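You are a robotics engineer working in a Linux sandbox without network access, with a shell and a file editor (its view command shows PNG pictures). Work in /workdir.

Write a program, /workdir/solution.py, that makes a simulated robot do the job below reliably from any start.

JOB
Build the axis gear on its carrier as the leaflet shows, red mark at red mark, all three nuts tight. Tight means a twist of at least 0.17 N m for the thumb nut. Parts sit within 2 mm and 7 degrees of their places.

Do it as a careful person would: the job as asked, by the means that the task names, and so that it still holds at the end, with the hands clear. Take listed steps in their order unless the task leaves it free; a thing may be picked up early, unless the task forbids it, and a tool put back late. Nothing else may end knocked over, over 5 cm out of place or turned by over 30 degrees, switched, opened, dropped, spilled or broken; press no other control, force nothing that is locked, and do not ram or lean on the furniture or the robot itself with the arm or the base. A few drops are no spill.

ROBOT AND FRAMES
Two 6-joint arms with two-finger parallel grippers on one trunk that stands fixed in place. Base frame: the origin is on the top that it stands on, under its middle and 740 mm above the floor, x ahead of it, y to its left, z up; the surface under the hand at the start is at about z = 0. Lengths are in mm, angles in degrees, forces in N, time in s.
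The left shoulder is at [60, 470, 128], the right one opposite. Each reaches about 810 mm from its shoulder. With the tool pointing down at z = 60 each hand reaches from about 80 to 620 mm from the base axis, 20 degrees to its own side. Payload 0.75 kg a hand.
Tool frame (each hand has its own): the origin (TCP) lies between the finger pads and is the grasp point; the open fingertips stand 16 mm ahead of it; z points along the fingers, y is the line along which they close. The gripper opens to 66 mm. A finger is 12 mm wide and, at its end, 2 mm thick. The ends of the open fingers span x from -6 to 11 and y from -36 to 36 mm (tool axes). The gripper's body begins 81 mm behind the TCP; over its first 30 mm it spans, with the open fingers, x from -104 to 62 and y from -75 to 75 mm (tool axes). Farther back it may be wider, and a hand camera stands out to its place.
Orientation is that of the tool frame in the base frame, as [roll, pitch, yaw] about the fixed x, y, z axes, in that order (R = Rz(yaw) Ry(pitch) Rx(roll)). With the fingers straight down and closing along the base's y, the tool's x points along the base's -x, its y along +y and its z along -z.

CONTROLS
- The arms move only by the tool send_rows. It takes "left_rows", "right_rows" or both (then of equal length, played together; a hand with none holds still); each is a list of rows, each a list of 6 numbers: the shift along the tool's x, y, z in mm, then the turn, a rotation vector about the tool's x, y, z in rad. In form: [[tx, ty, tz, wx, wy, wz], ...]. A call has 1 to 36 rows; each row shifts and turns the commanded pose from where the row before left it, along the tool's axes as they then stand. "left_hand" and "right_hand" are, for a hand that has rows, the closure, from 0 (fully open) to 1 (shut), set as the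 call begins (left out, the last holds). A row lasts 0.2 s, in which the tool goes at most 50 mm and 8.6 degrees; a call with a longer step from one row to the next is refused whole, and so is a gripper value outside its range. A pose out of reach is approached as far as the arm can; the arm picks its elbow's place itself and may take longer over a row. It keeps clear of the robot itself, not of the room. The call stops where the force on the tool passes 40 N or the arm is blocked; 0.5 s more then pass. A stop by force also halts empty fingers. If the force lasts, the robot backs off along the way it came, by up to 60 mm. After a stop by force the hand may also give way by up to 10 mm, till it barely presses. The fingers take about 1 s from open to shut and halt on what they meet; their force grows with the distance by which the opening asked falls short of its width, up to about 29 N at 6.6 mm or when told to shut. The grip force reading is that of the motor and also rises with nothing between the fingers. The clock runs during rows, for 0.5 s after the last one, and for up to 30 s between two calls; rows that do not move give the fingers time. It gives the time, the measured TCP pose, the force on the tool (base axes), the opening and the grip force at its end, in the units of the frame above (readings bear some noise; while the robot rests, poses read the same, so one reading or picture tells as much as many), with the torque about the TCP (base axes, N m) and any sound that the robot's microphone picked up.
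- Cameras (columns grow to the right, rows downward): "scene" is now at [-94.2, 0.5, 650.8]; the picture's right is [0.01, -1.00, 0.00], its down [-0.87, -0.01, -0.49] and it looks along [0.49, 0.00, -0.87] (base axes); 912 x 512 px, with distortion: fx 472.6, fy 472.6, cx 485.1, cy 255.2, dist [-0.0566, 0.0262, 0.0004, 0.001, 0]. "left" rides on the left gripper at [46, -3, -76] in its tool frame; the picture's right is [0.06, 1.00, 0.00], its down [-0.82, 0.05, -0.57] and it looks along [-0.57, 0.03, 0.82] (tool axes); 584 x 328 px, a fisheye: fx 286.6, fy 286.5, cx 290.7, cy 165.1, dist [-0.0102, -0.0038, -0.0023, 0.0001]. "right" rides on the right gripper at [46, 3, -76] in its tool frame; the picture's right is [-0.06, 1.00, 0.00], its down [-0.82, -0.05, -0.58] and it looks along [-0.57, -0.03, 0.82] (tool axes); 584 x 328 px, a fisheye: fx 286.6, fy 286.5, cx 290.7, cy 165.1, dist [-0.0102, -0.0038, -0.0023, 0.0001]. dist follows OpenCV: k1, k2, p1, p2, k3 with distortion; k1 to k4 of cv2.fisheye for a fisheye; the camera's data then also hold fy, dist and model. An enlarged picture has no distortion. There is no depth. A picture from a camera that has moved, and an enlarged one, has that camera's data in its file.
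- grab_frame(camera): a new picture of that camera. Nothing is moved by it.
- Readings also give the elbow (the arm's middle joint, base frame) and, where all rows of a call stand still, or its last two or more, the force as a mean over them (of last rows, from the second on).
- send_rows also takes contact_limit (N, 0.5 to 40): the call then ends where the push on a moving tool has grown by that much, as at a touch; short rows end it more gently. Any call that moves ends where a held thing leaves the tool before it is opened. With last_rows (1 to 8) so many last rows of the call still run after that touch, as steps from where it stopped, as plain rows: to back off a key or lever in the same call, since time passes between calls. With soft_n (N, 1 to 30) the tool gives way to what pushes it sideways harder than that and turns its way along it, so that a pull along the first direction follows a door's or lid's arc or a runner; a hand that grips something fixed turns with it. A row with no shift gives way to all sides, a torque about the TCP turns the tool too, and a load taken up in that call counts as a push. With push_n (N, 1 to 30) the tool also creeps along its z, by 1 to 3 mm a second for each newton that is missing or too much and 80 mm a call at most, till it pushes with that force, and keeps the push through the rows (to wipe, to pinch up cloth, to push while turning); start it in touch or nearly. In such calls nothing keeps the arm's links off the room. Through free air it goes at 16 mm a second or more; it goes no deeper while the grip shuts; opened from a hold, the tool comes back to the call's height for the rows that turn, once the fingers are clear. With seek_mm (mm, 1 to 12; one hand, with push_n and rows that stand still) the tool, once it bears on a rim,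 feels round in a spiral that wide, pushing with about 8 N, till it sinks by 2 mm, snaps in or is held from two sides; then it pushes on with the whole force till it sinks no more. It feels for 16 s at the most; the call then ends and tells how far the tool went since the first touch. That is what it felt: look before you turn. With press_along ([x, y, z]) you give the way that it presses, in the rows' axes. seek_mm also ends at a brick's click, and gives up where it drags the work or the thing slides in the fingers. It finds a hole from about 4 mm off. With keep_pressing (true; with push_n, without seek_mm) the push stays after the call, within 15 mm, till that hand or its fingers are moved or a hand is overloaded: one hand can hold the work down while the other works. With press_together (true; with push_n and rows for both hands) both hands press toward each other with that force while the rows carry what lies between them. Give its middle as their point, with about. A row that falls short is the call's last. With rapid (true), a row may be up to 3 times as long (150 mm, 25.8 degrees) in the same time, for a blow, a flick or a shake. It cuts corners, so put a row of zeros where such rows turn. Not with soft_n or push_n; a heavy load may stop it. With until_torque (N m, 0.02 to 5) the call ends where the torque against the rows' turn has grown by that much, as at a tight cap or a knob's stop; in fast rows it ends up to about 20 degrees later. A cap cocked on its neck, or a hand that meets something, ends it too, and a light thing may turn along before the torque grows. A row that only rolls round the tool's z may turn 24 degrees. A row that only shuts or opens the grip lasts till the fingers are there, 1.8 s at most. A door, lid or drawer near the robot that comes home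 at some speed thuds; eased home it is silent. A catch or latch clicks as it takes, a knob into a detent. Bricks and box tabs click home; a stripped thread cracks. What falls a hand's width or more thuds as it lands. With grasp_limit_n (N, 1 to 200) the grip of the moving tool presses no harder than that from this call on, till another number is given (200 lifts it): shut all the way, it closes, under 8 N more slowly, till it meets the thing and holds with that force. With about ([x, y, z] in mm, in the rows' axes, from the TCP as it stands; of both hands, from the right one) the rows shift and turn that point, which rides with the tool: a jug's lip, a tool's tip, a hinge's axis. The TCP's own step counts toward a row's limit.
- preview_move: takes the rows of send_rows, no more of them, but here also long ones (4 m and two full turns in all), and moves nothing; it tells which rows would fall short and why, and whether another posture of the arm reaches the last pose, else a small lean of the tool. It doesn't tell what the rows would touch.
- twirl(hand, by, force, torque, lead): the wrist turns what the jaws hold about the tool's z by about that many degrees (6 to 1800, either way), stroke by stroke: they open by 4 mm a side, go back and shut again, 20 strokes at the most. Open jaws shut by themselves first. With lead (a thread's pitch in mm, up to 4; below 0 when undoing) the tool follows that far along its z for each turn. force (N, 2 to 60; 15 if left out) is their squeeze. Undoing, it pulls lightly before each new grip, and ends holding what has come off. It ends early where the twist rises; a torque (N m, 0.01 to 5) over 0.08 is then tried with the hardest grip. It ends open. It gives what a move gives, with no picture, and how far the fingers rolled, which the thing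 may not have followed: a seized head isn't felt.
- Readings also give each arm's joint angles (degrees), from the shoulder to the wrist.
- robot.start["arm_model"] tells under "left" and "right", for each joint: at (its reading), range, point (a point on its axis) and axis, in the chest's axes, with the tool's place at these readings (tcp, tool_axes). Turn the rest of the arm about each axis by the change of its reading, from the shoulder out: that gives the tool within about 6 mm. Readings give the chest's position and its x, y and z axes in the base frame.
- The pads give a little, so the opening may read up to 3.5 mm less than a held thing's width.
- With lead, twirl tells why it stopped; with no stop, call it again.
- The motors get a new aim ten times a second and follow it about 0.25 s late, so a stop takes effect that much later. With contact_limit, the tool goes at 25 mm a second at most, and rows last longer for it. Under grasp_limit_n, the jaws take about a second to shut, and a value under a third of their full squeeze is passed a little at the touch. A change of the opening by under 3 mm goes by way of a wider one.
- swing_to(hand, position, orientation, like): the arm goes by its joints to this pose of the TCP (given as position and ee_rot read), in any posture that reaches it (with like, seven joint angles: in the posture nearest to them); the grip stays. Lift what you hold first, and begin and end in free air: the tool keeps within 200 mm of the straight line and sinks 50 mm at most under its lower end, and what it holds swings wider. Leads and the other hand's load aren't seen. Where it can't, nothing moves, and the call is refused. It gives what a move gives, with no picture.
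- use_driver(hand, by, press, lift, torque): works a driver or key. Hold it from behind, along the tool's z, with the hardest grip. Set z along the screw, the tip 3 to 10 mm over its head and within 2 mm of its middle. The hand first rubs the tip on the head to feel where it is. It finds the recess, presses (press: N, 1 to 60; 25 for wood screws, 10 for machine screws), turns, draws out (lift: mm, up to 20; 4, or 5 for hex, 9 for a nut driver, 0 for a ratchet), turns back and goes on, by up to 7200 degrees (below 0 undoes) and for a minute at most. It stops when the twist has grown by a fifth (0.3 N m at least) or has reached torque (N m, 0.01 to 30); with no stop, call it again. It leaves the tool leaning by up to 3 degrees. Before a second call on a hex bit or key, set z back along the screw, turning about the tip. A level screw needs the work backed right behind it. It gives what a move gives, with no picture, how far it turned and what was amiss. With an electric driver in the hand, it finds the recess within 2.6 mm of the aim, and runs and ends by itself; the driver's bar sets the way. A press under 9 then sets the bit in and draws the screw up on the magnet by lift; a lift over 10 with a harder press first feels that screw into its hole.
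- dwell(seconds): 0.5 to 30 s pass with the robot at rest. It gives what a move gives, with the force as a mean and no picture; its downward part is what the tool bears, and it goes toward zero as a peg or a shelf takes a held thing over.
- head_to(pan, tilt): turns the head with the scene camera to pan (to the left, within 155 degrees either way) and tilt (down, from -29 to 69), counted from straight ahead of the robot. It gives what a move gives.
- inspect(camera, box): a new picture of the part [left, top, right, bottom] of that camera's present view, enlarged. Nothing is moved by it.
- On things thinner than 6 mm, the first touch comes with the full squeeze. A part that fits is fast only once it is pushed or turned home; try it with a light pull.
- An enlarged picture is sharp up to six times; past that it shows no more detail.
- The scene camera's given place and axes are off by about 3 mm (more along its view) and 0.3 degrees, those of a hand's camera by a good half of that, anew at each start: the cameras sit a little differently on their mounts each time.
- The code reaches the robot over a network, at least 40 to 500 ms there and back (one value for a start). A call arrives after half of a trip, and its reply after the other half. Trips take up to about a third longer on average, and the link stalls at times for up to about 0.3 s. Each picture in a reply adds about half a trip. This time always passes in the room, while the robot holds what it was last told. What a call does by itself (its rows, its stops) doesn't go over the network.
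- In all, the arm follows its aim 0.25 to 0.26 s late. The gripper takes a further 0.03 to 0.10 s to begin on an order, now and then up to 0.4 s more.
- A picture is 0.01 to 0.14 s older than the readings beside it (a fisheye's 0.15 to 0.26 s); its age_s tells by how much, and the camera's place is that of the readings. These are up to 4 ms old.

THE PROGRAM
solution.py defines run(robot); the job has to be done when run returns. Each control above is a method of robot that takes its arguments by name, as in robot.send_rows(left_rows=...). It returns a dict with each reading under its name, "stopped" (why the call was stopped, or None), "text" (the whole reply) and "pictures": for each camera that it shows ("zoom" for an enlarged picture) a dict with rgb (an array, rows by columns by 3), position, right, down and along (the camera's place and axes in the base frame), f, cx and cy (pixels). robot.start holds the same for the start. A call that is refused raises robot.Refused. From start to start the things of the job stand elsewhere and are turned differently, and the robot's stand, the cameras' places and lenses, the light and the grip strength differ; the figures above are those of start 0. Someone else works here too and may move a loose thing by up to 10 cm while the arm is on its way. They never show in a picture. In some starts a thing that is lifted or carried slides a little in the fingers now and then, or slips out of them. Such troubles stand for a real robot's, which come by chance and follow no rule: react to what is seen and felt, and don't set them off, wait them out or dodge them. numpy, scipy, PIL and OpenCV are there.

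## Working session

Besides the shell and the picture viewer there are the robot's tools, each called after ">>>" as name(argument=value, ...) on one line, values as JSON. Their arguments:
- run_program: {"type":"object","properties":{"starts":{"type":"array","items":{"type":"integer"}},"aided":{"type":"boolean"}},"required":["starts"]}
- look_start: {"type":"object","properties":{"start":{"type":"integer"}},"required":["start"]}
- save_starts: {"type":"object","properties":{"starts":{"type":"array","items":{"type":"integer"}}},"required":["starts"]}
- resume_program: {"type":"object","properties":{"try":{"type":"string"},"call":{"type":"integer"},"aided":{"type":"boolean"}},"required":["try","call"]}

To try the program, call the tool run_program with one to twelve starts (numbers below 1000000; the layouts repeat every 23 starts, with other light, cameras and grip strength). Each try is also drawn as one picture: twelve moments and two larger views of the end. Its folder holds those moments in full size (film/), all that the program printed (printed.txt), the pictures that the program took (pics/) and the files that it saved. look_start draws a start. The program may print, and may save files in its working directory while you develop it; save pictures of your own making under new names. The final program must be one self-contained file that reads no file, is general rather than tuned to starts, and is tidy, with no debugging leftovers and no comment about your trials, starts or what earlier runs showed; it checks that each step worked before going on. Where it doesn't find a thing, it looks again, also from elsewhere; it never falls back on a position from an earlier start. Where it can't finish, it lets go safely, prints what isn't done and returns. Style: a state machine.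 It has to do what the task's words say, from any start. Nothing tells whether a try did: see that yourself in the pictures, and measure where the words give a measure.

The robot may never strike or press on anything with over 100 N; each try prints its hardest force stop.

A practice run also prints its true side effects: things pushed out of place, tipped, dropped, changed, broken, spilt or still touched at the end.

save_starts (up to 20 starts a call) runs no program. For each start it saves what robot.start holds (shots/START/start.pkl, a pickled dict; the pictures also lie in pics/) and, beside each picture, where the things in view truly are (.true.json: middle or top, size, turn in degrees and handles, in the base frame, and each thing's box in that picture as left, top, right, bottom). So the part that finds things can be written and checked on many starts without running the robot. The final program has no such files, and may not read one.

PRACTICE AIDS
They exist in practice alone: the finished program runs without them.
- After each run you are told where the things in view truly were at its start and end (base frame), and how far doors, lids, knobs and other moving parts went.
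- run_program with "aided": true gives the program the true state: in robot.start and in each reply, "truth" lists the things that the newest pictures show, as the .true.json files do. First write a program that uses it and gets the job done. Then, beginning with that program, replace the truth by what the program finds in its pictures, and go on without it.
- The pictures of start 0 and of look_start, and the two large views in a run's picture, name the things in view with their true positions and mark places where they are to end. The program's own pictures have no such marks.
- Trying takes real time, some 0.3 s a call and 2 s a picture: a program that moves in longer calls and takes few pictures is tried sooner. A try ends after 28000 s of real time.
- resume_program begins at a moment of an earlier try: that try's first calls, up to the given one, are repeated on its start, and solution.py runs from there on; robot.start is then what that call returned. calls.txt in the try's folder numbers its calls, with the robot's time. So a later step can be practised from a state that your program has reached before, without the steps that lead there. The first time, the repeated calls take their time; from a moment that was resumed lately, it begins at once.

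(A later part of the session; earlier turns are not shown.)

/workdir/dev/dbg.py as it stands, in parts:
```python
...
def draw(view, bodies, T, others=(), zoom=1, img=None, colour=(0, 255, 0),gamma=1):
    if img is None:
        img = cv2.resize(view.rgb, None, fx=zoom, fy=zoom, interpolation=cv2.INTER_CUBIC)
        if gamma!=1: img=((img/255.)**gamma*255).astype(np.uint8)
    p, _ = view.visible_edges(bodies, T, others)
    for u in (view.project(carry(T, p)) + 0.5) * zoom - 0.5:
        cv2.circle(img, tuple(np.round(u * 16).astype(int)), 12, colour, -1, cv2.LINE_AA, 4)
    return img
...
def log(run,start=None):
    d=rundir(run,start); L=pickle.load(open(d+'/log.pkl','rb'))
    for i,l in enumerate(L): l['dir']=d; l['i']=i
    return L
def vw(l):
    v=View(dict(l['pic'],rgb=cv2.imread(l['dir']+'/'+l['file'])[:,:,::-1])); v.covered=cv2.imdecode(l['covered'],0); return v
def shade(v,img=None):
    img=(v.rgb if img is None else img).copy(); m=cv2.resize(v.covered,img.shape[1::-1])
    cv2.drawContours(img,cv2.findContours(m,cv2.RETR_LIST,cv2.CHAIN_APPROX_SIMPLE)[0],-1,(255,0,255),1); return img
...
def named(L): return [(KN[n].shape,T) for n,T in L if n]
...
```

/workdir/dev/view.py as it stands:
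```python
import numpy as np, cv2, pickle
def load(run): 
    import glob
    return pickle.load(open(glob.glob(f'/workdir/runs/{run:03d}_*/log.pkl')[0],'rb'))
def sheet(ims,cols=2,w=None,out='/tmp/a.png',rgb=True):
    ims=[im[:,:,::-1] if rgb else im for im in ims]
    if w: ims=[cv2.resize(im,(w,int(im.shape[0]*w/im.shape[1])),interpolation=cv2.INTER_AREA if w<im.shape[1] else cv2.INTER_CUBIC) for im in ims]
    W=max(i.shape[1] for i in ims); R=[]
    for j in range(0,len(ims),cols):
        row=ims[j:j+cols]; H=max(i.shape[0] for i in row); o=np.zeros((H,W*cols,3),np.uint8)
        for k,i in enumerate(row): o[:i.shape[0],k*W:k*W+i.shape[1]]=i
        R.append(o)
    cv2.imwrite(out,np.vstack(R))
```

```bash
cd /workdir/runs; awk '/== screw/{f=1} f' 017_start3/trace.txt | grep  "turn pos\|back pos\|TEXT\|== [st]\|PRINT\|SEAT" | head -120 | cut -c1-150
```

```text
[458 703] == screw thumb nut
[459 705]     turn pos [334.18  16.95 112.45] d [ 1.26 -1.55  1.54] q6 -154.7/-155.0 w 20.8 Fz 5.1 Tz 0.11
[460 709]     back pos [335.92  19.45 103.25] d [ 0.14  0.18 -3.48] q6 154.6/155.0 w 31.9 Fz 0.1 Tz -0.04
[461 712]     back pos [336.31  19.74 107.71] d [0.53 0.47 0.98] q6 155.2/155.0 w 31.9 Fz 3.4 Tz -0.11
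[462 716]     turn pos [333.1   17.39 106.19] d [-0.03  0.2   0.54] q6 -154.5/-155.0 w 21.1 Fz 2.8 Tz 0.07
[463 720]     back pos [336.23  19.54 103.16] d [ 0.45  0.27 -3.57] q6 154.5/155.0 w 31.7 Fz 1.8 Tz -0.06
[464 722]     back pos [335.61  20.05 108.11] d [-0.17  0.77  1.39] q6 155.1/155.0 w 31.7 Fz 2.6 Tz -0.09
[465 727]     turn pos [332.67  17.53 106.51] d [-0.45  0.33  0.86] q6 -154.5/-155.0 w 20.9 Fz 2.0 Tz 0.1
[466 731]     back pos [336.42  19.95 103.07] d [ 0.64  0.68 -3.66] q6 154.8/155.0 w 31.5 Fz 0.5 Tz -0.05
[467 734]     back pos [335.9   19.05 109.3 ] d [ 0.13 -0.22  2.57] q6 155.3/155.0 w 31.5 Fz 1.8 Tz -0.06
[468 736]     back pos [335.92  18.74 109.72] d [ 0.14 -0.53  3.  ] q6 155.2/155.0 w 31.5 Fz 2.1 Tz -0.04
[469 739]     back pos [335.72  19.26 107.85] d [-0.05 -0.01  1.13] q6 155.3/155.0 w 31.5 Fz 2.1 Tz -0.01
[470 744]     turn pos [333.59  17.22 106.21] d [0.46 0.03 0.56] q6 -154.4/-155.0 w 20.9 Fz 0.2 Tz 0.06
[471 748]     back pos [336.32  19.85 102.95] d [ 0.54  0.58 -3.78] q6 154.6/155.0 w 31.5 Fz 3.8 Tz -0.08
[472 750]     back pos [334.81  19.05 108.88] d [-0.96 -0.22  2.16] q6 155.1/155.0 w 31.5 Fz 2.2 Tz -0.04
[473 754]     turn pos [333.69  17.22 107.21] d [0.57 0.02 1.56] q6 -154.5/-155.0 w 20.7 Fz 4.6 Tz 0.08
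[474 758]     back pos [336.23  20.14 103.15] d [ 0.45  0.87 -3.57] q6 154.7/155.0 w 31.7 Fz 1.8 Tz -0.11
[475 761]     back pos [335.22  19.84 109.41] d [-0.56  0.57  2.68] q6 155.3/155.0 w 31.7 Fz 2.1 Tz -0.06
[476 764]     back pos [336.02  19.35 107.69] d [0.24 0.08 0.96] q6 155.3/155.0 w 31.7 Fz 2.4 Tz -0.07
[477 768]     turn pos [333.56  17.22 106.03] d [0.44 0.03 0.38] q6 -154.3/-155.0 w 20.6 Fz 4.0 Tz 0.1
[478 771]     back pos [335.92  20.07 103.27] d [ 0.14  0.8  -3.46] q6 154.7/155.0 w 31.5 Fz 1.8 Tz -0.11
[479 774]     back pos [335.    18.86 110.08] d [-0.78 -0.41  3.35] q6 155.1/155.0 w 31.5 Fz 2.3 Tz -0.06
[480 777]     back pos [335.42  19.44 108.91] d [-0.36  0.17  2.18] q6 155.1/155.0 w 31.5 Fz 1.4 Tz -0.06
[481 781]     turn pos [333.38  17.31 106.92] d [0.26 0.12 1.27] q6 -154.0/-155.0 w 20.4 Fz 6.3 Tz 0.08
[482 785]     back pos [336.24  20.13 103.15] d [ 0.46  0.86 -3.58] q6 154.7/155.0 w 31.4 Fz 1.6 Tz -0.07
[483 788]     back pos [336.2   18.86 108.71] d [ 0.42 -0.42  1.99] q6 155.3/155.0 w 31.4 Fz 2.5 Tz -0.07
[484 792]     turn pos [333.9   17.21 103.87] d [ 0.77  0.01 -1.78] q6 -154.1/-155.0 w 21.0 Fz 2.4 Tz 0.37
[485 796]     back pos [335.73  19.73 103.25] d [-0.05  0.46 -3.48] q6 154.6/155.0 w 31.7 Fz 1.2 Tz -0.05
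[486 799]     back pos [334.62  19.47 109.08] d [-1.16  0.2   2.36] q6 155.3/155.0 w 31.7 Fz 3.4 Tz -0.04
[487 802]     back pos [335.4   19.48 107.89] d [-0.38  0.2   1.17] q6 155.2/155.0 w 31.7 Fz 3.2 Tz -0.07
[488 805]   TEXT send_rows stopped in row 12 (left hand): the held thing left the tool; the commanded pose is now the measured one | left joints allow
[488 805]     turn pos [353.57   2.09 108.64] d [ 20.45 -15.11   2.99] q6 5.4/-155.0 w 0.1 Fz 2.4 Tz -0.04
[488 805] PRINT trouble: the thumb nut is not between the fingers
[492 809]   SEAT thumb nut [ 0.04 -0.48 -0.33  0.19  0.01  0.  ]
[492 809] PRINT trouble: the thumb nut sits badly
[500 820] == screw thumb nut
[501 822]   TEXT send_rows stopped in row 5 (left hand): the torque grew by the amount asked; the commanded pose is now the measured one | left joints
[501 822]     turn pos [335.81  10.2  103.1 ] d [ 2.75 -6.73 -1.41] q6 -58.5/-155.0 w 20.9 Fz 2.5 Tz -0.29
[501 822] == tighten thumb nut
[502 824]     back pos [335.38  10.25 121.35] d [-0.42  0.05  2.26] q6 -57.6/-58.5 w 31.7 Fz -2.6 Tz -0.07
[504 828]     back pos [336.3   18.04 103.13] d [ 0.2  -0.69 -3.95] q6 154.6/155.0 w 31.7 Fz 3.2 Tz -0.11
[505 830]     back pos [336.9   18.03 109.13] d [ 0.8  -0.7   2.05] q6 155.3/155.0 w 31.7 Fz 2.2 Tz -0.09
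[506 841]     turn pos [345.08   5.83 108.68] d [ 5.61 -5.85  2.14] q6 1.0/0.0 w 19.5 Fz -3.7 Tz 0.33
[507 844]     back pos [336.51  18.94 103.06] d [ 0.4   0.21 -4.02] q6 154.7/155.0 w 32.6 Fz 1.6 Tz -0.06
[508 846]     back pos [336.6   18.47 110.52] d [ 0.5  -0.26  3.43] q6 155.4/155.0 w 32.6 Fz 2.5 Tz -0.08
[509 849]     back pos [335.6   18.45 109.41] d [-0.5  -0.28  2.32] q6 155.0/155.0 w 32.6 Fz 2.1 Tz -0.06
[509 849] == screw thumb nut
[510 854]     turn pos [334.48  16.62 104.7 ] d [ 1.03 -0.04 -1.31] q6 -154.0/-155.0 w 20.8 Fz 0.9 Tz 0.42
[511 858]     back pos [336.82  19.34 103.05] d [ 0.72  0.6  -4.04] q6 154.6/155.0 w 31.7 Fz 1.3 Tz -0.08
[512 860]     back pos [336.31  18.33 109.31] d [ 0.21 -0.4   2.23] q6 155.2/155.0 w 31.7 Fz 2.7 Tz -0.09
[513 866]     turn pos [324.    21.65 106.34] d [-9.45  5.    0.33] q6 -153.9/-155.0 w 16.8 Fz 8.2 Tz 0.38
[514 870]     back pos [336.4   18.05 103.23] d [ 0.3  -0.69 -3.85] q6 154.7/155.0 w 31.8 Fz 0.7 Tz -0.04
[515 873]     back pos [336.4   17.95 110.09] d [ 0.3  -0.78  3.01] q6 155.1/155.0 w 31.8 Fz 1.5 Tz -0.09
[516 876]     back pos [335.9   18.36 108.88] d [-0.2  -0.37  1.8 ] q6 155.4/155.0 w 31.8 Fz 2.0 Tz -0.08
[517 878]   TEXT send_rows stopped in row 6 (left hand): the torque grew by the amount asked; the commanded pose is now the measured one | left joints
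[517 878]     turn pos [340.56  20.25 107.18] d [7.11 3.6  1.17] q6 110.7/-155.0 w 21.2 Fz 2.3 Tz -0.3
[517 878] == tighten thumb nut
[518 879]     back pos [340.81  19.51 120.18] d [ 0.25 -0.75 -3.  ] q6 111.5/110.7 w 31.5 Fz -1.2 Tz -0.02
[520 881]     back pos [336.41  18.14 103.65] d [ 0.31 -0.59 -3.43] q6 154.7/155.0 w 31.5 Fz 0.7 Tz -0.04
[521 884]     back pos [336.79  18.13 109.75] d [ 0.69 -0.6   2.66] q6 155.4/155.0 w 31.5 Fz 1.9 Tz -0.05
[522 886]     back pos [336.8   18.37 109.21] d [ 0.69 -0.36  2.13] q6 154.9/155.0 w 31.5 Fz 1.7 Tz -0.06
[523 893]     turn pos [348.74   1.1  108.74] d [  9.27 -10.58   2.19] q6 0.7/0.0 w 9.7 Fz -7.2 Tz 0.14
[523 893] PRINT trouble: the thumb nut is not between the fingers
[527 897]   SEAT thumb nut [-0.16 -0.17 -0.38 -0.1  -0.39  0.  ]
[527 897] PRINT trouble: the thumb nut sits badly
[533 906] == screw thumb nut
[534 910]     turn pos [333.68  17.2  101.49] d [ 0.79  0.1  -2.81] q6 -154.1/-155.0 w 20.8 Fz 3.2 Tz 0.4
[535 914]     back pos [335.72  19.54 103.16] d [-0.2   0.48 -3.76] q6 154.5/155.0 w 31.3 Fz 3.0 Tz -0.11
[536 916]     back pos [336.4   18.57 108.61] d [ 0.49 -0.5   1.69] q6 155.0/155.0 w 31.3 Fz 3.0 Tz -0.07
[537 920]   TEXT send_rows stopped in row 13 (left hand): the held thing left the tool; the commanded pose is now the measured one | left joints allow
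[537 920]     turn pos [348.81  -1.62 110.32] d [ 15.55 -18.61   4.48] q6 -12.5/-155.0 w 0.2 Fz -1.0 Tz -0.07
[537 920] PRINT trouble: the thumb nut is not between the fingers
[541 924]   SEAT thumb nut [ 0.08 -0.51 -0.71  0.21 -0.02 -0.  ]
[541 924] PRINT trouble: the thumb nut sits badly
[548 933] == screw thumb nut
[549 934]   TEXT send_rows stopped in row 3 (left hand): the torque grew by the amount asked; the commanded pose is now the measured one | left joints
[549 934]     turn pos [338.43  10.93 104.23] d [ 5.4  -5.99 -0.53] q6 -24.7/-155.0 w 20.9 Fz 1.5 Tz -0.25
[549 934] == tighten thumb nut
[550 936]     back pos [337.72  12.35 120.47] d [-0.71  1.43  0.24] q6 -24.0/-24.7 w 31.9 Fz -2.2 Tz -0.03
[552 939]     back pos [336.72  19.04 103.05] d [ 0.59  0.24 -4.09] q6 154.9/155.0 w 31.9 Fz 2.2 Tz -0.09
[553 942]     back pos [335.51  18.64 110.64] d [-0.62 -0.15  3.5 ] q6 155.1/155.0 w 31.9 Fz 3.4 Tz -0.06
[554 944]     back pos [336.42  18.94 110.02] d [0.29 0.15 2.88] q6 155.0/155.0 w 31.9 Fz 2.1 Tz -0.02
[555 947]     back pos [336.2   18.74 107.9 ] d [ 0.07 -0.06  0.76] q6 155.2/155.0 w 31.9 Fz 2.4 Tz -0.05
[556 955]     turn pos [348.75   1.41 107.61] d [  9.25 -10.34   1.01] q6 0.7/0.0 w 10.8 Fz -2.8 Tz 0.24
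[556 955] PRINT trouble: the thumb nut is not between the fingers
[560 958]   SEAT thumb nut [ 0.13 -0.27 -0.86  0.01 -0.04 -0.  ]
[560 958] PRINT trouble: the thumb nut sits badly
[566 968] == screw thumb nut
[567 969]   TEXT send_rows stopped in row 3 (left hand): the torque grew by the amount asked; the commanded pose is now the measured one | left joints
[567 969]     turn pos [338.53  10.72 106.05] d [ 5.42 -6.1   1.68] q6 -24.6/-155.0 w 20.8 Fz 1.9 Tz -0.25
[567 969] == tighten thumb nut
[568 971]     back pos [337.62  11.16 122.11] d [-0.91  0.44  0.06] q6 -23.9/-24.6 w 31.7 Fz -3.6 Tz -0.07
[570 974]     back pos [336.33  18.42 102.97] d [ 0.21 -0.31 -3.95] q6 154.7/155.0 w 31.7 Fz 1.7 Tz -0.1
[571 977]     back pos [335.51  18.73 111.94] d [-0.61  0.    5.03] q6 155.2/155.0 w 31.7 Fz 2.7 Tz -0.05
[572 979]     back pos [336.2   18.64 105.99] d [ 0.08 -0.09 -0.92] q6 155.0/155.0 w 31.7 Fz 1.3 Tz -0.02
[573 984]   TEXT send_rows stopped in row 12 (left hand): the torque grew by the amount asked; the commanded pose is now the measured one | left joint
[573 984]     turn pos [340.33  19.76 105.56] d [ 0.84  8.08 -0.81] q6 112.2/0.0 w 20.8 Fz 3.8 Tz -0.27
[578 988]   SEAT thumb nut [-0.04 -0.36  0.55 -0.21  0.   -0.  ]
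[587 1004] == set_down thumb nut
[609 1045] == screw thumb nut
[610 1047]     turn pos [292.23  41.42 112.44] d [ 0.32 -0.01  3.16] q6 -154.6/-155.0 w 20.6 Fz 5.4 Tz 0.11
[611 1051]     back pos [294.59  43.71 102.24] d [ 0.43  0.59 -4.32] q6 154.6/155.0 w 31.7 Fz 0.6 Tz -0.04
[612 1054]     back pos [293.54  42.51 108.06] d [-0.62 -0.61  1.49] q6 155.4/155.0 w 31.7 Fz 3.0 Tz -0.04
[613 1059]     turn pos [292.54  41.39 107.02] d [1.13 0.23 1.53] q6 -154.6/-155.0 w 20.4 Fz 5.0 Tz 0.1
[614 1063]     back pos [295.39  44.03 103.55] d [ 1.22  0.91 -3.02] q6 154.6/155.0 w 31.8 Fz 0.5 Tz -0.1
[615 1066]     back pos [293.26  43.02 106.92] d [-0.91 -0.1   0.35] q6 155.2/155.0 w 31.8 Fz 2.6 Tz -0.08
[616 1073]     turn pos [291.93  41.4  105.79] d [0.52 0.23 0.3 ] q6 -154.4/-155.0 w 20.4 Fz 0.6 Tz 0.13
[617 1076]     back pos [294.57  43.03 103.94] d [ 0.41 -0.08 -2.62] q6 154.7/155.0 w 31.3 Fz -0.2 Tz -0.02
[618 1079]     back pos [293.46  42.72 109.73] d [-0.7  -0.4   3.17] q6 155.4/155.0 w 31.3 Fz 2.0 Tz -0.08
[619 1082]     back pos [294.77  43.03 110.63] d [ 0.61 -0.08  4.06] q6 155.0/155.0 w 31.3 Fz 2.6 Tz -0.06
[620 1084]     back pos [294.38  43.42 108.72] d [0.22 0.3  2.16] q6 154.9/155.0 w 31.3 Fz 1.5 Tz -0.05
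[621 1089]     turn pos [292.04  41.37 106.81] d [0.63 0.21 1.32] q6 -154.1/-155.0 w 20.4 Fz 4.3 Tz 0.11
[622 1093]     back pos [294.48  43.11 100.81] d [ 0.31 -0.01 -5.76] q6 154.5/155.0 w 32.1 Fz -0.5 Tz -0.04
[623 1096]     back pos [293.87  43.32 108.  ] d [-0.29  0.2   1.44] q6 155.1/155.0 w 32.1 Fz 2.7 Tz -0.07
[624 1101]     turn pos [292.04  41.4  106.27] d [0.62 0.23 0.77] q6 -154.2/-155.0 w 20.7 Fz 1.3 Tz 0.08
[625 1105]     back pos [295.48  42.93 103.33] d [ 1.31 -0.19 -3.24] q6 154.6/155.0 w 31.5 Fz -0.4 Tz -0.08
[626 1108]     back pos [294.28  42.93 110.31] d [ 0.12 -0.18  3.75] q6 155.2/155.0 w 31.5 Fz 2.9 Tz -0.07
[627 1110]     back pos [294.27  42.42 109.  ] d [ 0.1  -0.69  2.43] q6 155.1/155.0 w 31.5 Fz 2.7 Tz -0.05
[628 1113]     back pos [294.36  42.82 107.7 ] d [ 0.2  -0.3   1.13] q6 155.4/155.0 w 31.5 Fz 3.1 Tz -0.07
[629 1117]     turn pos [292.54  41.29 105.59] d [1.13 0.12 0.1 ] q6 -154.3/-155.0 w 20.7 Fz 3.4 Tz 0.07
```

```bash
cd /workdir/runs; grep -v "  fit" 017_start1/trace.txt | grep -B14 -A30 "held thing left the tool; the commanded pose is now the measured one$" | cut -c1-200 | head -130
```

```text
[80 123] == release gold cam
[81 124]   grip 32.6 -> 32.8 0.0
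[82 126] == check gold cam
[84 127]   look 29
[84 127]     best gold cam share 0.65 n 153 [ 0.03  0.32  1.12 -0.77  0.55 -2.26] rivals 0.44@2 0.31@12
[84 127]   SEAT gold cam [ 0.03  0.32  1.12 -0.77  0.55 -2.26]
[84 127] == choose blue disc
[84 127] == approach blue disc left lean 0 cost 5.5  blue disc [287.05 465.33   0.  ]
[87 131]   look 30
[87 131]     best blue disc share 0.67 n 286 [-0.66  2.7  -1.65 -0.08  0.09  0.  ] rivals 
[87 131] == grasp blue disc
[88 134]   miss [1.55 0.34 1.03] dq [-0.26  0.   -0.29  0.26  0.18 -0.39] F [-0.9  0.4 11.2]
[89 135]   grip 0 -> 30.6 26.4
[89 135] == bring blue disc
[90 137]   TEXT send_rows stopped in row 9 (left hand): the held thing left the tool; the commanded pose is now the measured one | left joints allow a turn about the tool's z of: [170.0, -170.0] / sto
[90 137] PRINT trouble: the left arm was stopped: stopped in row 9 (left hand): the held thing left the tool; the commanded pose is now the measured one
[90 137] == recover blue disc
[91 138]   grip 42 -> 41.3 0.1
[91 138] == survey blue disc
[108 143]   FOUND blue disc 290 466 0 s0.94 | red disc 479 397 0 s0.93 | black cam 469 168 0 s0.83 | cover 287 -375 0 s0.82 | thumb nut 473 -157 0 s0.81 | sleeve 358 -297 0 s0.81 | sleeve 109 -150 0 s
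[108 143] == calibrate blue disc
[108 143] == choose blue disc
[108 143] == approach blue disc left lean 0 cost 5.8  blue disc [289.87 466.18   0.  ]
[111 175]   look 44
[111 175]     best blue disc share 0.70 n 361 [-1.06  2.84 -1.69 -0.03  0.06  0.04] rivals 
[111 175] == grasp blue disc
[112 177]   miss [0.09 0.24 1.05] dq [-0.13 -0.03 -0.26  0.08  0.52 -0.09] F [-2.7  0.9 11.8]
[113 178]   grip 0 -> 30.5 25.8
[113 178] == bring blue disc
[116 184]   look 45
[116 184]     best blue disc share 0.65 n 286 [-1.47 -0.47 -0.25 -0.04 -0.36 -0.76] rivals 
[116 184] == insert blue disc
[117 187]   miss [-1.08  0.56 -2.45] dq [ 0.21  0.02  0.47 -0.29 -0.44  0.22] F [0.  0.8 1.7]
[118 190]   miss [ 0.11 -0.38 -0.8 ] dq [-0.03  0.14 -0.07  0.1  -0.04 -0.32] F [ 1.4 -0.4  1.1]
[120 191]   look 46
[120 191]     best blue disc share 0.70 n 256 [ 0.12  0.07 -0.08  0.11  0.02  0.06] rivals 
[121 195]   miss [-0.06 -0.16 -1.06] dq [ 0.07  0.11  0.04 -0.13 -0.14  0.19] F [0.4 0.5 2.5]
[122 196]   miss [-0.22 -0.18  1.04] dq [ 0.1  -0.06 -0.11 -0.15  0.18  0.26] F [ 0.6 -0.9  6.4]
[122 196] == release blue disc
[123 198]   grip 38 -> 37.8 0.0
[124 199] == check blue disc
[126 200]   look 47
[126 200]     best blue disc share 0.58 n 351 [ 0.39 -0.06 -0.08 -0.19  0.09 -0.36] rivals 
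[126 200]   SEAT blue disc [ 0.39 -0.06 -0.08 -0.19  0.09 -0.36]
[126 200] == choose black cam
[126 200] == approach black cam left lean 10 cost 2.6  black cam [469.13 168.22   0.  ]
--
[457 732]   miss [-0.28 -0.74  2.58] dq [ 0.05 -0.3  -0.01  0.06 -0.03  0.15] F [ 1.1 -2.6  8.9]
[458 734]   miss [-0.98 -0.41  4.23] dq [ 0.09 -0.33 -0.29  0.06  0.48 -0.01] F [ 1.  -1.4 11.9]
[459 737]   miss [-0.11 -2.53  7.17] dq [ 0.14 -0.5  -0.58  0.09  0.33  0.12] F [ 1.2 -2.5 13.3]
[460 740]   miss [-0.68 -0.44  0.92] dq [ 0.01  0.18 -0.47  0.17  0.54  0.01] F [ 0.7 -0.3  2.8]
[462 741]   look 127
[462 741]     best thumb nut share 0.64 n 122 [-1.8  -0.22 -4.05  0.41  6.91  0.05] rivals 0.25@4 0.47@2 0.44@2
[463 744]   miss [-0.85 -1.04  3.54] dq [ 0.08 -0.32 -0.16  0.16  0.19  0.07] F [ 1.  -1.1 10.8]
[464 747]   miss [-0.99 -0.41  5.32] dq [ 0.12 -0.59 -0.1   0.01  0.3   0.24] F [ 0.6  1.  12.4]
[465 750]   miss [ 2.1  -4.16  7.9 ] dq [ 0.14 -0.64 -0.42 -0.15 -0.44  0.26] F [ 2.3 -0.9 11.3]
[466 753]   miss [-0.62 -0.03 -0.23] dq [ 0.04 -0.08  0.17  0.06 -0.12 -0.12] F [ 0.8 -0.3  2.8]
[468 754]   look 128
[468 754]     best thumb nut share 0.63 n 149 [-4.79  0.09 -2.09 -0.18 13.9   0.05] rivals 0.24@4
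[469 757]   miss [-0.22 -1.79  3.84] dq [ 0.25 -0.38 -0.07 -0.31 -0.16  0.52] F [-0.1  0.2  9.3]
[470 760]   miss [-0.6   0.29  6.36] dq [ 0.22 -0.67 -0.28 -0.53  0.68  0.81] F [-2.4  4.7 13.5]
[471 762]   TEXT send_rows stopped in row 5 (left hand): the held thing left the tool; the commanded pose is now the measured one | left joints allow a turn about the tool's z of: [170.0, -180.0] / st
[471 762] PRINT trouble: the left arm was stopped: stopped in row 5 (left hand): the held thing left the tool; the commanded pose is now the measured one
[471 762] == recover thumb nut
[471 762] == release thumb nut
[472 763]   grip 28.8 -> 29.0 0.1
[473 764] == check thumb nut
[475 765]   look 129
[475 765]     best thumb nut share 0.61 n 187 [ 0.18 -0.63  7.89  0.27  0.34  0.  ] rivals 0.28@9
[475 765]   SEAT thumb nut [ 0.18 -0.63  7.89  0.27  0.34  0.  ]
[475 765] PRINT trouble: the thumb nut sits badly
[475 765] == choose thumb nut
[475 765] == approach thumb nut left lean 0 cost 9.5  thumb nut [338.5   72.17  79.19]
[480 770]   look 130
[480 770]     best thumb nut share 0.64 n 166 [-0.41  0.89 -0.37 -0.    0.01 -0.  ] rivals 
[480 770] == grasp thumb nut
[481 772]   miss [1.68 2.23 1.7 ] dq [-0.36 -0.24  0.06  0.1   0.21 -0.47] F [1.3 0.  2.5]
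[482 775]   miss [ 0.48  0.66 -0.17] dq [-0.04 -0.23  0.4  -0.13 -0.41  0.02] F [ 1.6 -0.9  2.8]
[483 776]   grip 0 -> 20.6 26.4
[483 776] == screw thumb nut
[484 778]     turn pos [333.61  75.49 110.91] d [-2.03  0.45 -0.88] q6 -154.5/-155.0 w 20.6 Fz 3.3 Tz 0.11
[485 782]     back pos [339.87  78.18 100.52] d [ 0.78  0.66 -5.54] q6 154.4/155.0 w 31.9 Fz 0.3 Tz -0.08
[485 782]   miss [ 0.74  0.66 -5.58] dq [-0.08  0.75 -0.14 -0.1   0.12 -0.57] F [ 6.  -7.5  0.3]
[486 785]     back pos [338.9   77.27 108.58] d [-0.19 -0.25  2.52] q6 155.2/155.0 w 31.9 Fz 2.1 Tz -0.05
[486 785]   miss [-0.18 -0.25  2.53] dq [ 0.06 -0.22 -0.13 -0.05  0.17  0.2 ] F [ 1.1 -0.5  2.1]
[487 787]     back pos [339.38  77.76 107.68] d [0.29 0.25 1.62] q6 155.0/155.0 w 31.9 Fz 2.3 Tz -0.09
[487 787]   miss [0.29 0.25 1.64] dq [-0.07 -0.19 -0.01  0.05  0.05  0.02] F [0.1 0.1 2.3]
[488 791]     turn pos [334.5   75.21 105.91] d [-1.79 -0.42  0.94] q6 -154.5/-155.0 w 20.6 Fz 4.5 Tz 0.07
[489 795]     back pos [339.68  77.89 100.88] d [ 0.59  0.37 -5.17] q6 154.7/155.0 w 31.8 Fz -0.2 Tz -0.09
[489 795]   miss [ 0.57  0.37 -5.21] dq [-0.04  0.61  0.02 -0.1  -0.11 -0.3 ] F [ 5.5 -7.2 -0.2]
[490 798]     back pos [339.08  77.84 108.87] d [-0.01  0.32  2.82] q6 155.0/155.0 w 31.8 Fz 1.9 Tz -0.13
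[490 798]   miss [-0.    0.32  2.84] dq [-0.1  -0.37  0.04  0.2   0.06 -0.01] F [ 0.8 -1.3  1.9]
[491 800]     back pos [338.9   77.56 108.18] d [-0.18  0.05  2.13] q6 155.0/155.0 w 31.8 Fz 2.6 Tz -0.1
--
[523 893]     turn pos [335.4   74.51 103.11] d [-0.47 -1.35 -1.83] q6 -154.3/-155.0 w 20.5 Fz 1.5 Tz 0.25
[524 897]     back pos [339.17  78.86 101.6 ] d [ 0.51  1.12 -4.42] q6 154.8/155.0 w 32.3 Fz -0.2 Tz -0.05
[524 897]   miss [ 0.5   1.12 -4.45] dq [-0.09  0.44  0.15 -0.09 -0.07 -0.21] F [ 6.2 -7.3 -0.2]
[525 900]     back pos [338.89  77.58 108.84] d [ 0.23 -0.17  2.83] q6 155.0/155.0 w 32.3 Fz 2.0 Tz -0.07
[525 900]   miss [ 0.24 -0.17  2.85] dq [-0.   -0.3  -0.06 -0.02  0.03  0.03] F [ 1.4 -0.6  2. ]
[526 902]     back pos [338.59  77.68 107.24] d [-0.06 -0.06  1.23] q6 155.2/155.0 w 32.3 Fz 2.3 Tz -0.11
[526 902]   miss [-0.05 -0.06  1.25] dq [ 0.02 -0.33  0.3  -0.01 -0.37  0.19] F [ 1.6 -0.5  2.3]
[527 907]     turn pos [335.79  74.32 103.32] d [-0.07 -1.54 -1.62] q6 -153.8/-155.0 w 20.7 Fz 1.7 Tz 0.21
[528 911]     back pos [339.47  77.97 101.59] d [ 0.82  0.23 -4.43] q6 154.3/155.0 w 32.5 Fz 0.8 Tz -0.11
[528 911]   miss [ 0.77  0.23 -4.46] dq [-0.08  0.61 -0.12 -0.03  0.01 -0.71] F [ 5.7 -7.4  0.8]
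[529 914]     back pos [338.59  77.66 108.58] d [-0.06 -0.09  2.57] q6 155.1/155.0 w 32.5 Fz 2.4 Tz -0.03
[529 914]   miss [-0.05 -0.08  2.58] dq [-0.04 -0.25 -0.09  0.13  0.14  0.14] F [1.3 0.1 2.4]
[530 916]     back pos [338.41  77.78 107.56] d [-0.24  0.03  1.54] q6 155.2/155.0 w 32.5 Fz 2.0 Tz -0.05
[530 916]   miss [-0.23  0.04  1.55] dq [ 0.06 -0.27  0.14 -0.09 -0.11  0.22] F [ 0.7 -1.3  2. ]
[531 920]   TEXT send_rows stopped in row 13 (left hand): the held thing left the tool; the commanded pose is now the measured one | left joints allow a turn about the tool's z of: [160.0, -190.0] / s
[531 920]     turn pos [345.92  54.4  109.6 ] d [ 10.06 -21.46   4.66] q6 -15.4/-155.0 w 0.0 Fz -1.8 Tz -0.09
[531 920] PRINT trouble: the thumb nut is not between the fingers
[531 920] == recover thumb nut
[531 920] == release thumb nut
[532 921]   grip 28.8 -> 28.8 0.1
[533 923] == check thumb nut
[535 924]   look 133
[535 924]     best thumb nut share 0.63 n 153 [ 0.17 -0.71 -0.07  0.33  0.14 -0.  ] rivals 0.21@5 0.31@7
[535 924]   SEAT thumb nut [ 0.17 -0.71 -0.07  0.33  0.14 -0.  ]
[535 924] PRINT trouble: the thumb nut sits badly
[535 924] == choose thumb nut
[535 924] == approach thumb nut left lean 0 cost 17.5  thumb nut [338.43  72.14  71.23]
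[540 929]   look 134
[540 929]     best thumb nut share 0.62 n 169 [-0.91  0.84  0.64  0.01 -0.   -0.  ] rivals 
[540 929] == grasp thumb nut
[541 931]   miss [1.13 0.47 0.1 ] dq [-0.08 -0.01 -0.01 -0.15 -0.05 -0.25] F [ 0.6 -0.5  1.7]
[542 932]   grip 0 -> 20.4 26.2
[542 932] == screw thumb nut
[543 936]     turn pos [334.91  74.81 102.  ] d [-0.37 -0.62 -2.74] q6 -154.6/-155.0 w 20.4 Fz -0.3 Tz 0.23
[544 940]     back pos [339.07  78.98 100.92] d [ 0.15  1.3  -5.37] q6 154.5/155.0 w 32.1 Fz 0.3 Tz -0.05
[544 940]   miss [ 0.12  1.29 -5.43] dq [-0.03  0.58  0.11 -0.19  0.07 -0.48] F [ 4.8 -6.3  0.3]
```

```bash
cd /workdir/runs; for s in 3 6; do echo START $s; grep "SEAT pin\|PRINT.*pin\|approach pin" 017_start$s/trace.txt | cut -c1-150; done; grep -v "  fit" 017_start8/trace.txt | grep -B22 -A22 "black cam sits badly" | cut -c1-200;  grep -v "  fit" 017_start8/trace.txt | grep -B8 -A12 "no free way" | cut -c1-200
```

```text
START 3
[203 321] == approach pin right lean 0 cost 1.6  pin [ 398.57 -113.2     0.  ]
[220 345]   SEAT pin [-0.69 -0.46  2.88 -0.75  0.32  0.  ]
[220 345] PRINT trouble: the pin sits badly
[220 345] == approach pin right lean 0 cost 3.1  pin [308.31 -37.2   19.88]
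[237 368]   SEAT pin [ 0.   -0.5   2.26 -0.6  -0.09  0.  ]
[237 368] PRINT trouble: the pin sits badly
[237 368] == approach pin right lean 0 cost 4.2  pin [308.53 -36.54  19.26]
[255 394]   SEAT pin [-0.14  0.26  2.57 -0.05  0.13  0.  ]
[255 394] PRINT trouble: the pin sits badly
[255 394] == approach pin right lean 0 cost 4.3  pin [307.75 -36.48  19.57]
[273 419]   SEAT pin [-1.34  0.13  2.14  0.37 -0.25  0.  ]
[273 419] PRINT trouble: the pin sits badly
[273 419] == approach pin right lean 0 cost 3.1  pin [307.57 -37.67  19.14]
[290 442]   SEAT pin [-0.23  0.32  2.07 -0.15 -0.03 -0.  ]
[290 442] PRINT trouble: the pin sits badly
[290 442] == approach pin right lean 0 cost 4.5  pin [307.67 -36.55  19.07]
[307 465]   SEAT pin [-0.41  0.22  1.95 -0.04  0.06 -0.  ]
[307 465] == approach pin right lean 10 cost 2.5  pin [ 472.68 -109.26    0.  ]
[325 493]   SEAT pin [-1.1  -0.04  1.4  -0.57 -0.19 -0.  ]
[325 493] == approach pin left lean 0 cost 2.3  pin [463.96 171.63   0.  ]
[343 520]   SEAT pin [-0.01 -0.59  0.87  0.43 -0.04  0.  ]
[343 520] == approach pin left lean 0 cost 1.6  pin [168.94 -72.82   0.  ]
[360 545]   SEAT pin [ 0.47  0.07  0.63 -0.04  0.01  0.  ]
[360 545] == approach pin left lean 10 cost 2.1  pin [  78.86 -101.15    0.  ]
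[377 571]   SEAT pin [ 0.15  0.84  1.14 -0.03 -0.01 -0.  ]
[377 571] == approach pin right lean 10 cost 2.5  pin [ 385.92 -208.53    0.  ]
[395 598]   SEAT pin [-0.26  0.12  0.83 -0.06 -0.61 -0.  ]
[395 598] == approach pin right lean 0 cost 1.6  pin [ 445.81 -239.38    0.  ]
[413 625]   SEAT pin [-0.25 -0.24  0.87  0.07 -0.34 -0.  ]
START 6
[220 358] == approach pin right lean 0 cost 1.1  pin [ 374.63 -207.06    0.  ]
[237 381]   SEAT pin [ 0.2  -0.48  2.57  0.18  0.97 -0.  ]
[237 381] PRINT trouble: the pin sits badly
[237 381] == approach pin right lean 0 cost 2.3  pin [ 306.42 -135.23   19.57]
[254 403]   SEAT pin [-0.44 -0.19  2.52  0.17  0.15  0.  ]
[254 403] PRINT trouble: the pin sits badly
[254 403] == approach pin right lean 0 cost 1.7  pin [ 305.99 -135.78   19.52]
[271 426]   SEAT pin [-0.61 -0.05  2.69 -0.11  0.1  -0.  ]
[271 426] PRINT trouble: the pin sits badly
[271 426] == approach pin right lean 0 cost 1.6  pin [ 305.82 -135.92   19.69]
[288 448]   SEAT pin [-0.46  0.06  2.74 -0.03  0.29  0.  ]
[288 448] PRINT trouble: the pin sits badly
[288 448] == approach pin right lean 0 cost 1.8  pin [ 305.74 -135.74   19.74]
[305 471]   SEAT pin [-0.27  0.17  2.33  0.1   0.   -0.  ]
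[305 471] PRINT trouble: the pin sits badly
[305 471] == approach pin right lean 0 cost 2.0  pin [ 305.68 -135.53   19.33]
[322 493]   SEAT pin [-0.45  0.2   2.25 -0.02  0.13 -0.  ]
[322 493] PRINT trouble: the pin sits badly
[322 493] == approach pin right lean 0 cost 1.9  pin [ 305.61 -135.7    19.25]
[339 519] PRINT trouble: the pin is not seen in the hand
[345 531] == approach pin right lean 10 cost 1.8  pin [ 176.61 -125.12    0.  ]
[362 554]   SEAT pin [ 1.    0.1   1.38  0.17 -0.79  0.  ]
[362 554] == approach pin right lean 10 cost 2.1  pin [446.91 -33.44   0.  ]
[379 577]   SEAT pin [ 0.12 -0.18  0.44 -0.11 -0.09  0.  ]
[379 577] == approach pin right lean 0 cost 1.6  pin [ 136.52 -104.1     0.  ]
[398 607]   SEAT pin [ 1.5  -0.86 -0.48 -0.54 -0.66 -0.  ]
[398 607] == approach pin right lean 0 cost 1.7  pin [ 120.   -194.12    0.  ]
[401 610] PRINT trouble: the pin is not where it was
[417 615] == approach pin right lean 10 cost 2.3  pin [ 445.53 -366.21    0.  ]
[420 637] PRINT trouble: the pin is not where it was
[436 640] == approach pin right lean -10 cost 2.6  pin [ 445.52 -366.21    0.  ]
[456 691]   SEAT pin [-0.56  1.93  2.01  0.3  -0.01  0.  ]
[456 691] PRINT trouble: the pin sits badly
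[456 691] == approach pin left lean 20 cost 10.4  pin [326.83 -34.11  19.01]
[474 717]   SEAT pin [-1.55  0.92  1.11  0.29 -0.38  0.  ]
[474 717] == approach pin right lean 0 cost 1.5  pin [ 550.12 -354.27    0.  ]
[494 751]   SEAT pin [ 1.24 -0.41  0.71 -0.39 -0.45  0.  ]
[494 751] == approach pin right lean 0 cost 1.3  pin [ 425.92 -445.15    0.  ]
[512 779]   SEAT pin [ 0.64  0.12  0.82 -0.16 -0.27 -0.  ]
[512 779] == approach pin right lean -33 cost 9.2 relay [ 120.   -194.12    0.  ] lying pin [ 120.63 -172.61    0.  ]
[523 798] == approach pin right lean 0 cost 1.1  pin [ 120.   -194.12    0.  ]
[541 826]   SEAT pin [ 0.22 -0.08  2.91 -0.3  -0.38 -0.  ]
[541 826] PRINT trouble: the pin sits badly
[541 826] == approach pin right lean 0 cost 3.6  pin [ 265.16 -116.28   19.91]
[559 851]   SEAT pin [-0.03 -0.37  2.25 -0.49 -0.17 -0.  ]
[559 851] PRINT trouble: the pin sits badly
[559 851] == approach pin right lean 0 cost 3.4  pin [ 265.2  -116.66   19.25]
[576 874]   SEAT pin [ 0.07 -0.18  2.63 -0.33 -0.28 -0.  ]
[576 874] PRINT trouble: the pin sits badly
[576 874] == approach pin right lean 0 cost 3.5  pin [ 265.13 -116.45   19.63]
[593 896]   SEAT pin [ 0.77 -0.32  1.63 -0.39 -0.36 -0.  ]
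[106 177] == approach black cam left lean -10 cost 2.7  black cam [384.3  245.97   0.  ]
[109 181]   look 35
[109 181]     best black cam share 0.85 n 196 [-0.11  1.2   1.19  0.   -0.04  1.13] rivals 
[109 181] == grasp black cam
[110 184]   miss [ 0.29 -0.41  1.19] dq [ 0.13 -0.06 -0.16 -0.21  0.2   0.24] F [2.  0.2 1.5]
[111 185]   grip 0 -> 24.7 29.0
[111 185] == bring black cam
[114 189]   look 36
[114 189]     best black cam share 0.70 n 166 [ 0.86  0.72 -0.28 -0.47 -0.83  0.07] rivals 0.56@2 0.55@2 0.51@2
[114 189] == insert black cam
[115 192]   miss [ 1.68 -0.05 -0.93] dq [-0.13  0.41 -0.54 -0.07  0.29 -0.27] F [ 2.3 -0.8  1.6]
[116 195]   miss [-0.62 -0.14 -0.56] dq [ 0.04 -0.12  0.31  0.07 -0.28  0.03] F [ 0.6 -1.   2. ]
[118 196]   look 37
[118 196]     best black cam share 0.68 n 154 [ 0.08 -0.55 -0.08 -0.51 -0.71 -1.77] rivals 0.53@2
[119 200]   miss [-0.02 -0.29 -1.02] dq [ 0.04  0.31 -0.34 -0.06  0.24  0.06] F [ 1.  -2.7  1.7]
[120 201]   miss [-0.04  0.09 -0.5 ] dq [ 0.03 -0.26  0.53 -0.07 -0.55  0.15] F [ 1.  -1.   2.1]
[120 201] == release black cam
[121 202]   grip 32.6 -> 32.8 0.0
[122 204] == check black cam
[124 205]   look 38
[124 205]     best black cam share 0.60 n 167 [-0.41  0.2   1.86  0.4  -0.61  8.54] rivals 0.38@4
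[124 205]   SEAT black cam [-0.41  0.2   1.86  0.4  -0.61  8.54]
[124 205] PRINT trouble: the black cam sits badly
[124 205] == choose black cam
[124 205] == approach black cam left lean 20 cost 9.3  black cam [308.53  25.31  43.06]
[127 209]   look 39
[127 209]     best black cam share 0.74 n 129 [-0.3   0.73 -0.77 -0.01 -0.03 -6.08] rivals 
[127 209] == grasp black cam
[128 213]   miss [-0.5   0.79  0.31] dq [-0.05 -0.09  0.02  0.21  0.26  0.03] F [0.7 0.  2.8]
[129 214]   grip 0 -> 24.8 28.7
[129 214] == bring black cam
[132 218]   look 40
[132 218]     best black cam share 0.67 n 148 [ 2.1  -1.   -1.1  -1.59  0.05 -1.02] rivals 0.39@5
[132 218] == insert black cam
[133 221]   miss [-1.25 -0.39 -0.54] dq [ 0.23  0.07 -0.03 -0.25  0.09  0.5 ] F [ 1.1 -0.2  1.1]
[135 222]   look 41
[135 222]     best black cam share 0.67 n 147 [ 0.07 -0.13 -0.05 -0.11 -0.1  -0.44] rivals 0.63@1 0.65@1
[136 226]   miss [ 0.84 -0.36 -0.5 ] dq [-0.02  0.11 -0.04 -0.15 -0.15  0.17] F [ 1.2 -1.4  2.9]
[137 227]   miss [ 0.83 -0.69 -0.4 ] dq [-0.01  0.19 -0.22 -0.1   0.01  0.01] F [ 1.3 -0.4  2.5]
[137 227] == release black cam
[138 228]   grip 32.6 -> 32.9 0.0
[139 230] == check black cam
[141 231]   look 42
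[141 231]     best black cam share 0.63 n 133 [-0.28  0.46  0.85 -0.17  0.21 -0.22] rivals 0.47@2
[141 231]   SEAT black cam [-0.28  0.46  0.85 -0.17  0.21 -0.22]
[303 506] == release pin
[304 507]   grip 18.9 -> 18.4 0.0
[305 508] == check pin
[307 510]   look 78
[307 510]     best pin share 0.72 n 159 [-0.12 -0.47  0.89 -0.04 -0.25 -0.  ] rivals 0.71@1 0.65@2
[307 510]   SEAT pin [-0.12 -0.47  0.89 -0.04 -0.25 -0.  ]
[307 510] == choose pin
[307 510] == approach pin right lean 10 cost 2.6  pin [ 147.55 -305.08    0.  ]
[307 510] PRINT trouble: no free way leads there
[307 510] == recover pin
[308 511]   grip 23 -> 22.1 0.2
[308 511] == survey pin
[323 515]   FOUND cover 132 -77 0 s0.86 | thumb nut 361 -370 0 s0.80 | thumb nut 432 -299 0 s0.79 | pin 148 -305 0 s0.76 | pin 305 -360 0 s0.71 | thumb nut 279 -301 4 s0.66 || rest 
[323 515] == calibrate pin
[323 515] == choose pin
[323 515] == approach pin right lean 0 cost 2.9  pin [ 147.56 -305.07    0.  ]
[326 537]   look 92
[326 537]     best pin share 0.68 n 218 [ 0.99 -0.49  0.12  0.01 -0.09  0.  ] rivals 
[326 537] == grasp pin
[327 540]   miss [-0.15  0.57  0.84] dq [ 0.12 -0.09 -0.13 -0.01  0.16  0.23] F [ 1.1 -0.2  3.3]
[328 541]   grip 0 -> 10.4 29.0
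```

```bash
cd /workdir/dev; grep -B4 "SEAT pin" ../runs/017_start6/trace.txt | grep "look\|fit\|best" | head -24 | cut -c1-150; grep -v "  fit" ../runs/017_start6/trace.txt | grep -B12 -A14 "not seen in the hand\|pin is not where" | cut -c1-260
```

```text
[237 381]   look 72
[237 381]     fit base share 0.37 n 973 [ 0.29 -0.73  0.54  0.11 -0.17  0.01]
[237 381]     best pin share 0.60 n 205 [ 0.2  -0.48  2.57  0.18  0.97 -0.  ] rivals 0.58@1 0.53@2
[254 403]   look 76
[254 403]     fit base share 0.39 n 979 [-0.11  0.13  0.75  0.16 -0.02 -0.03]
[254 403]     best pin share 0.60 n 201 [-0.44 -0.19  2.52  0.17  0.15  0.  ] rivals 0.61@1 0.58@1
[271 426]   look 80
[271 426]     fit base share 0.39 n 959 [-0.06  0.14  0.33  0.18  0.01 -0.  ]
[271 426]     best pin share 0.58 n 198 [-0.61 -0.05  2.69 -0.11  0.1  -0.  ] rivals 0.58@1 0.54@2
[288 448]   look 84
[288 448]     fit base share 0.40 n 965 [ 0.23 -0.19  0.3   0.21  0.03  0.  ]
[288 448]     best pin share 0.62 n 202 [-0.46  0.06  2.74 -0.03  0.29  0.  ] rivals 0.54@2 0.62@1
[305 471]   look 88
[305 471]     fit base share 0.40 n 994 [-0.09  0.03  0.37  0.1   0.03 -0.02]
[305 471]     best pin share 0.61 n 201 [-0.27  0.17  2.33  0.1   0.   -0.  ] rivals 0.61@1 0.49@3
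[322 493]   look 92
[322 493]     fit base share 0.39 n 969 [ 0.09 -0.02  0.4   0.06  0.06 -0.04]
[322 493]     best pin share 0.60 n 198 [-0.45  0.2   2.25 -0.02  0.13 -0.  ] rivals 0.54@2 0.60@1
[362 554]   look 101
[362 554]     fit base share 0.31 n 1146 [-0.08  0.18  0.25  0.44 -0.24  0.16]
[362 554]     best pin share 0.58 n 201 [ 1.    0.1   1.38  0.17 -0.79  0.  ] rivals 0.58@1 0.58@1 0.56@2
[379 577]   look 105
[379 577]     fit base share 0.32 n 944 [ 0.24  0.33  0.09 -0.01 -0.19 -0.01]
[379 577]     best pin share 0.60 n 197 [ 0.12 -0.18  0.44 -0.11 -0.09  0.  ] rivals 0.52@2 0.60@1
[330 504]   look 94
[330 504]     best pin share 0.51 n 194 [ -0.14  -1.2   -2.    -0.05 -13.53   0.01] rivals 0.42@1 0.46@4 0.52@3
[330 504] == insert pin
[331 506]   miss [-0.08 -0.01  0.36] dq [ 0.09 -0.39  0.49 -0.13 -0.5   0.3 ] F [1.3 1.5 2.1]
[333 507]   look 95
[333 507]     best pin share 0.58 n 203 [-3.7  -2.56 -1.14 -2.57 -0.34  0.  ] rivals 0.33@5 0.53@4 0.43@8
[334 510]   miss [-0.27  0.07 -0.24] dq [ 0.15  0.02  0.04 -0.19 -0.02  0.19] F [1.2 0.2 1.1]
[335 512]   miss [ 0.12  0.33 14.61] dq [ 0.15 -1.36 -0.75 -0.23  1.52  0.11] F [-0.5 -1.1 22.6]
[336 515]   miss [ 0.55 -0.15 -1.81] dq [-0.15  0.27 -0.06  0.12 -0.05 -0.18] F [0.3 0.  1.9]
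[337 518]   miss [ 0.46  0.57 -0.55] dq [ 0.02  0.41 -0.5  -0.05  0.35  0.14] F [0.7 1.1 2.1]
[339 519]   look 96
[339 519]     best pin share 0.26 n 208 [-1.2   1.29 -1.36 -1.62  1.81  0.  ] rivals 0.21@9 0.13@13 0.21@8
[339 519] PRINT trouble: the pin is not seen in the hand
[339 519] == recover pin
[339 519] == set_down pin
[342 525]   look 97
[342 525]     best pin share 0.20 n 77 [10.47  1.83 -0.33 -0.51  1.46  0.  ] rivals 0.05@9 0.17@3 0.12@7
[344 529]   grip 23 -> 23.2 0.1
[345 531] == choose pin
[345 531] == approach pin right lean 10 cost 1.8  pin [ 176.61 -125.12    0.  ]
[348 534]   look 98
[348 534]     best pin share 0.72 n 218 [ 0.25 -0.22 -0.64  0.07 -0.01  0.  ] rivals 
[348 534] == grasp pin
[349 537]   miss [ 0.95 -0.68 -1.2 ] dq [-0.3   0.2  -0.02  0.32  0.05 -0.52] F [1.3 0.9 2.2]
[350 538]   grip 0 -> 10.8 32.2
[350 538] == bring pin
[353 542]   look 99
--
[393 602]   miss [0.26 0.1  0.7 ] dq [-0.05  0.09 -0.29  0.07  0.28 -0.09] F [1.6 1.1 2.8]
[394 604]   miss [0.62 0.24 0.8 ] dq [ 0.03  0.24 -0.57 -0.15  0.52  0.05] F [1.3 0.3 2.3]
[394 604] == release pin
[395 604]   grip 18.9 -> 18.3 0.0
[396 606] == check pin
[398 607]   look 109
[398 607]     best pin share 0.61 n 199 [ 1.5  -0.86 -0.48 -0.54 -0.66 -0.  ] rivals 0.38@9 0.55@3
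[398 607]   SEAT pin [ 1.5  -0.86 -0.48 -0.54 -0.66 -0.  ]
[398 607] == choose pin
[398 607] == approach pin right lean 0 cost 1.7  pin [ 120.   -194.12    0.  ]
[401 610]   look 110
[401 610]     best pin share 0.18 n 218 [-0.69  1.18 -0.31 -0.04 -0.01 -0.  ] rivals 0.17@1 0.18@3 0.17@3
[401 610] PRINT trouble: the pin is not where it was
[401 610] == recover pin
[402 612]   grip 23 -> 23.5 0.0
[402 612] == survey pin
[417 615]   FOUND cover 424 -284 0 s0.83 | thumb nut 256 -513 0 s0.78 | thumb nut 177 -364 0 s0.78 | thumb nut 162 -323 0 s0.75 | pin 446 -366 0 s0.73 | pin 550 -354 0 s0.72 | pin 426 -445 0 s0.72 | lying pin 121 -173 0 s0.40 || rest lying thumb nut 0.42
[417 615] == calibrate pin
[417 615] == choose pin
[417 615] == approach pin right lean 10 cost 2.3  pin [ 445.53 -366.21    0.  ]
[420 637]   look 124
[420 637]     best pin share 0.40 n 218 [-0.31 -0.73  0.26 -0.05 -0.12  0.  ] rivals 0.40@1
[420 637] PRINT trouble: the pin is not where it was
[420 637] == recover pin
[421 638]   grip 23 -> 23.5 0.1
[421 638] == survey pin
[436 640]   FOUND cover 424 -284 0 s0.83 | thumb nut 256 -513 0 s0.78 | thumb nut 177 -364 0 s0.78 | thumb nut 162 -323 0 s0.76 | pin 550 -354 0 s0.72 | pin 426 -445 0 s0.71 | pin 446 -366 0 s0.61 | lying pin 121 -173 0 s0.40 || rest lying thumb nut 0.41
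[436 640] == calibrate pin
[436 640] == choose pin
[436 640] == approach pin right lean -10 cost 2.6  pin [ 445.52 -366.21    0.  ]
[439 661]   look 138
[439 661]     best pin share 0.64 n 216 [-0.94 -0.78  0.97 -0.03  0.   -0.  ] rivals 
[439 661] == grasp pin
[440 664]   miss [2.2  1.2  1.33] dq [ 0.13  0.08 -0.46 -0.09  0.05  0.03] F [0.9 0.2 1.6]
[441 667]   miss [-0.17  0.02  0.36] dq [ 0.12 -0.11  0.08 -0.22 -0.05  0.5 ] F [ 1.9 -0.5  2.4]
[442 668]   grip 0 -> 10.3 32.3
[442 668] == bring pin
```

```bash
cd /workdir/dev; cat >> dbg.py <<'E'
def show2(items,cols=3,w=560,gamma=.8,last=2,start=False):
    ims=[]
    for run,st,ids in items:
        L=log(run,st)
        for i in ids:
            v=vw(L[i]); img=shade(v); img=((img/255.)**gamma*255).astype(np.uint8)
            for f in L[i]['fits'][-last:] if last else []:
                base=f['bodies'][0][0]=='base'; img=draw(v,named(f['bodies']),f['T'],named(f['others']),img=img,colour=(0,255,255) if base else (0,255,0))
                if start and not base: img=draw(v,named(f['bodies']),f['start'],named(f['others']),img=img,colour=(255,0,0))
            cv2.putText(img,'%d/%d %s'%(st,i,L[i]['tag']),(5,20),0,.7,(255,255,255),2); ims.append(img)
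    sheet(ims,cols,w)
E
python -c "
from dbg import *
show2([(17,6,(72,93,94,95,96,124))],3,584)"
```

```text
(no output)
```

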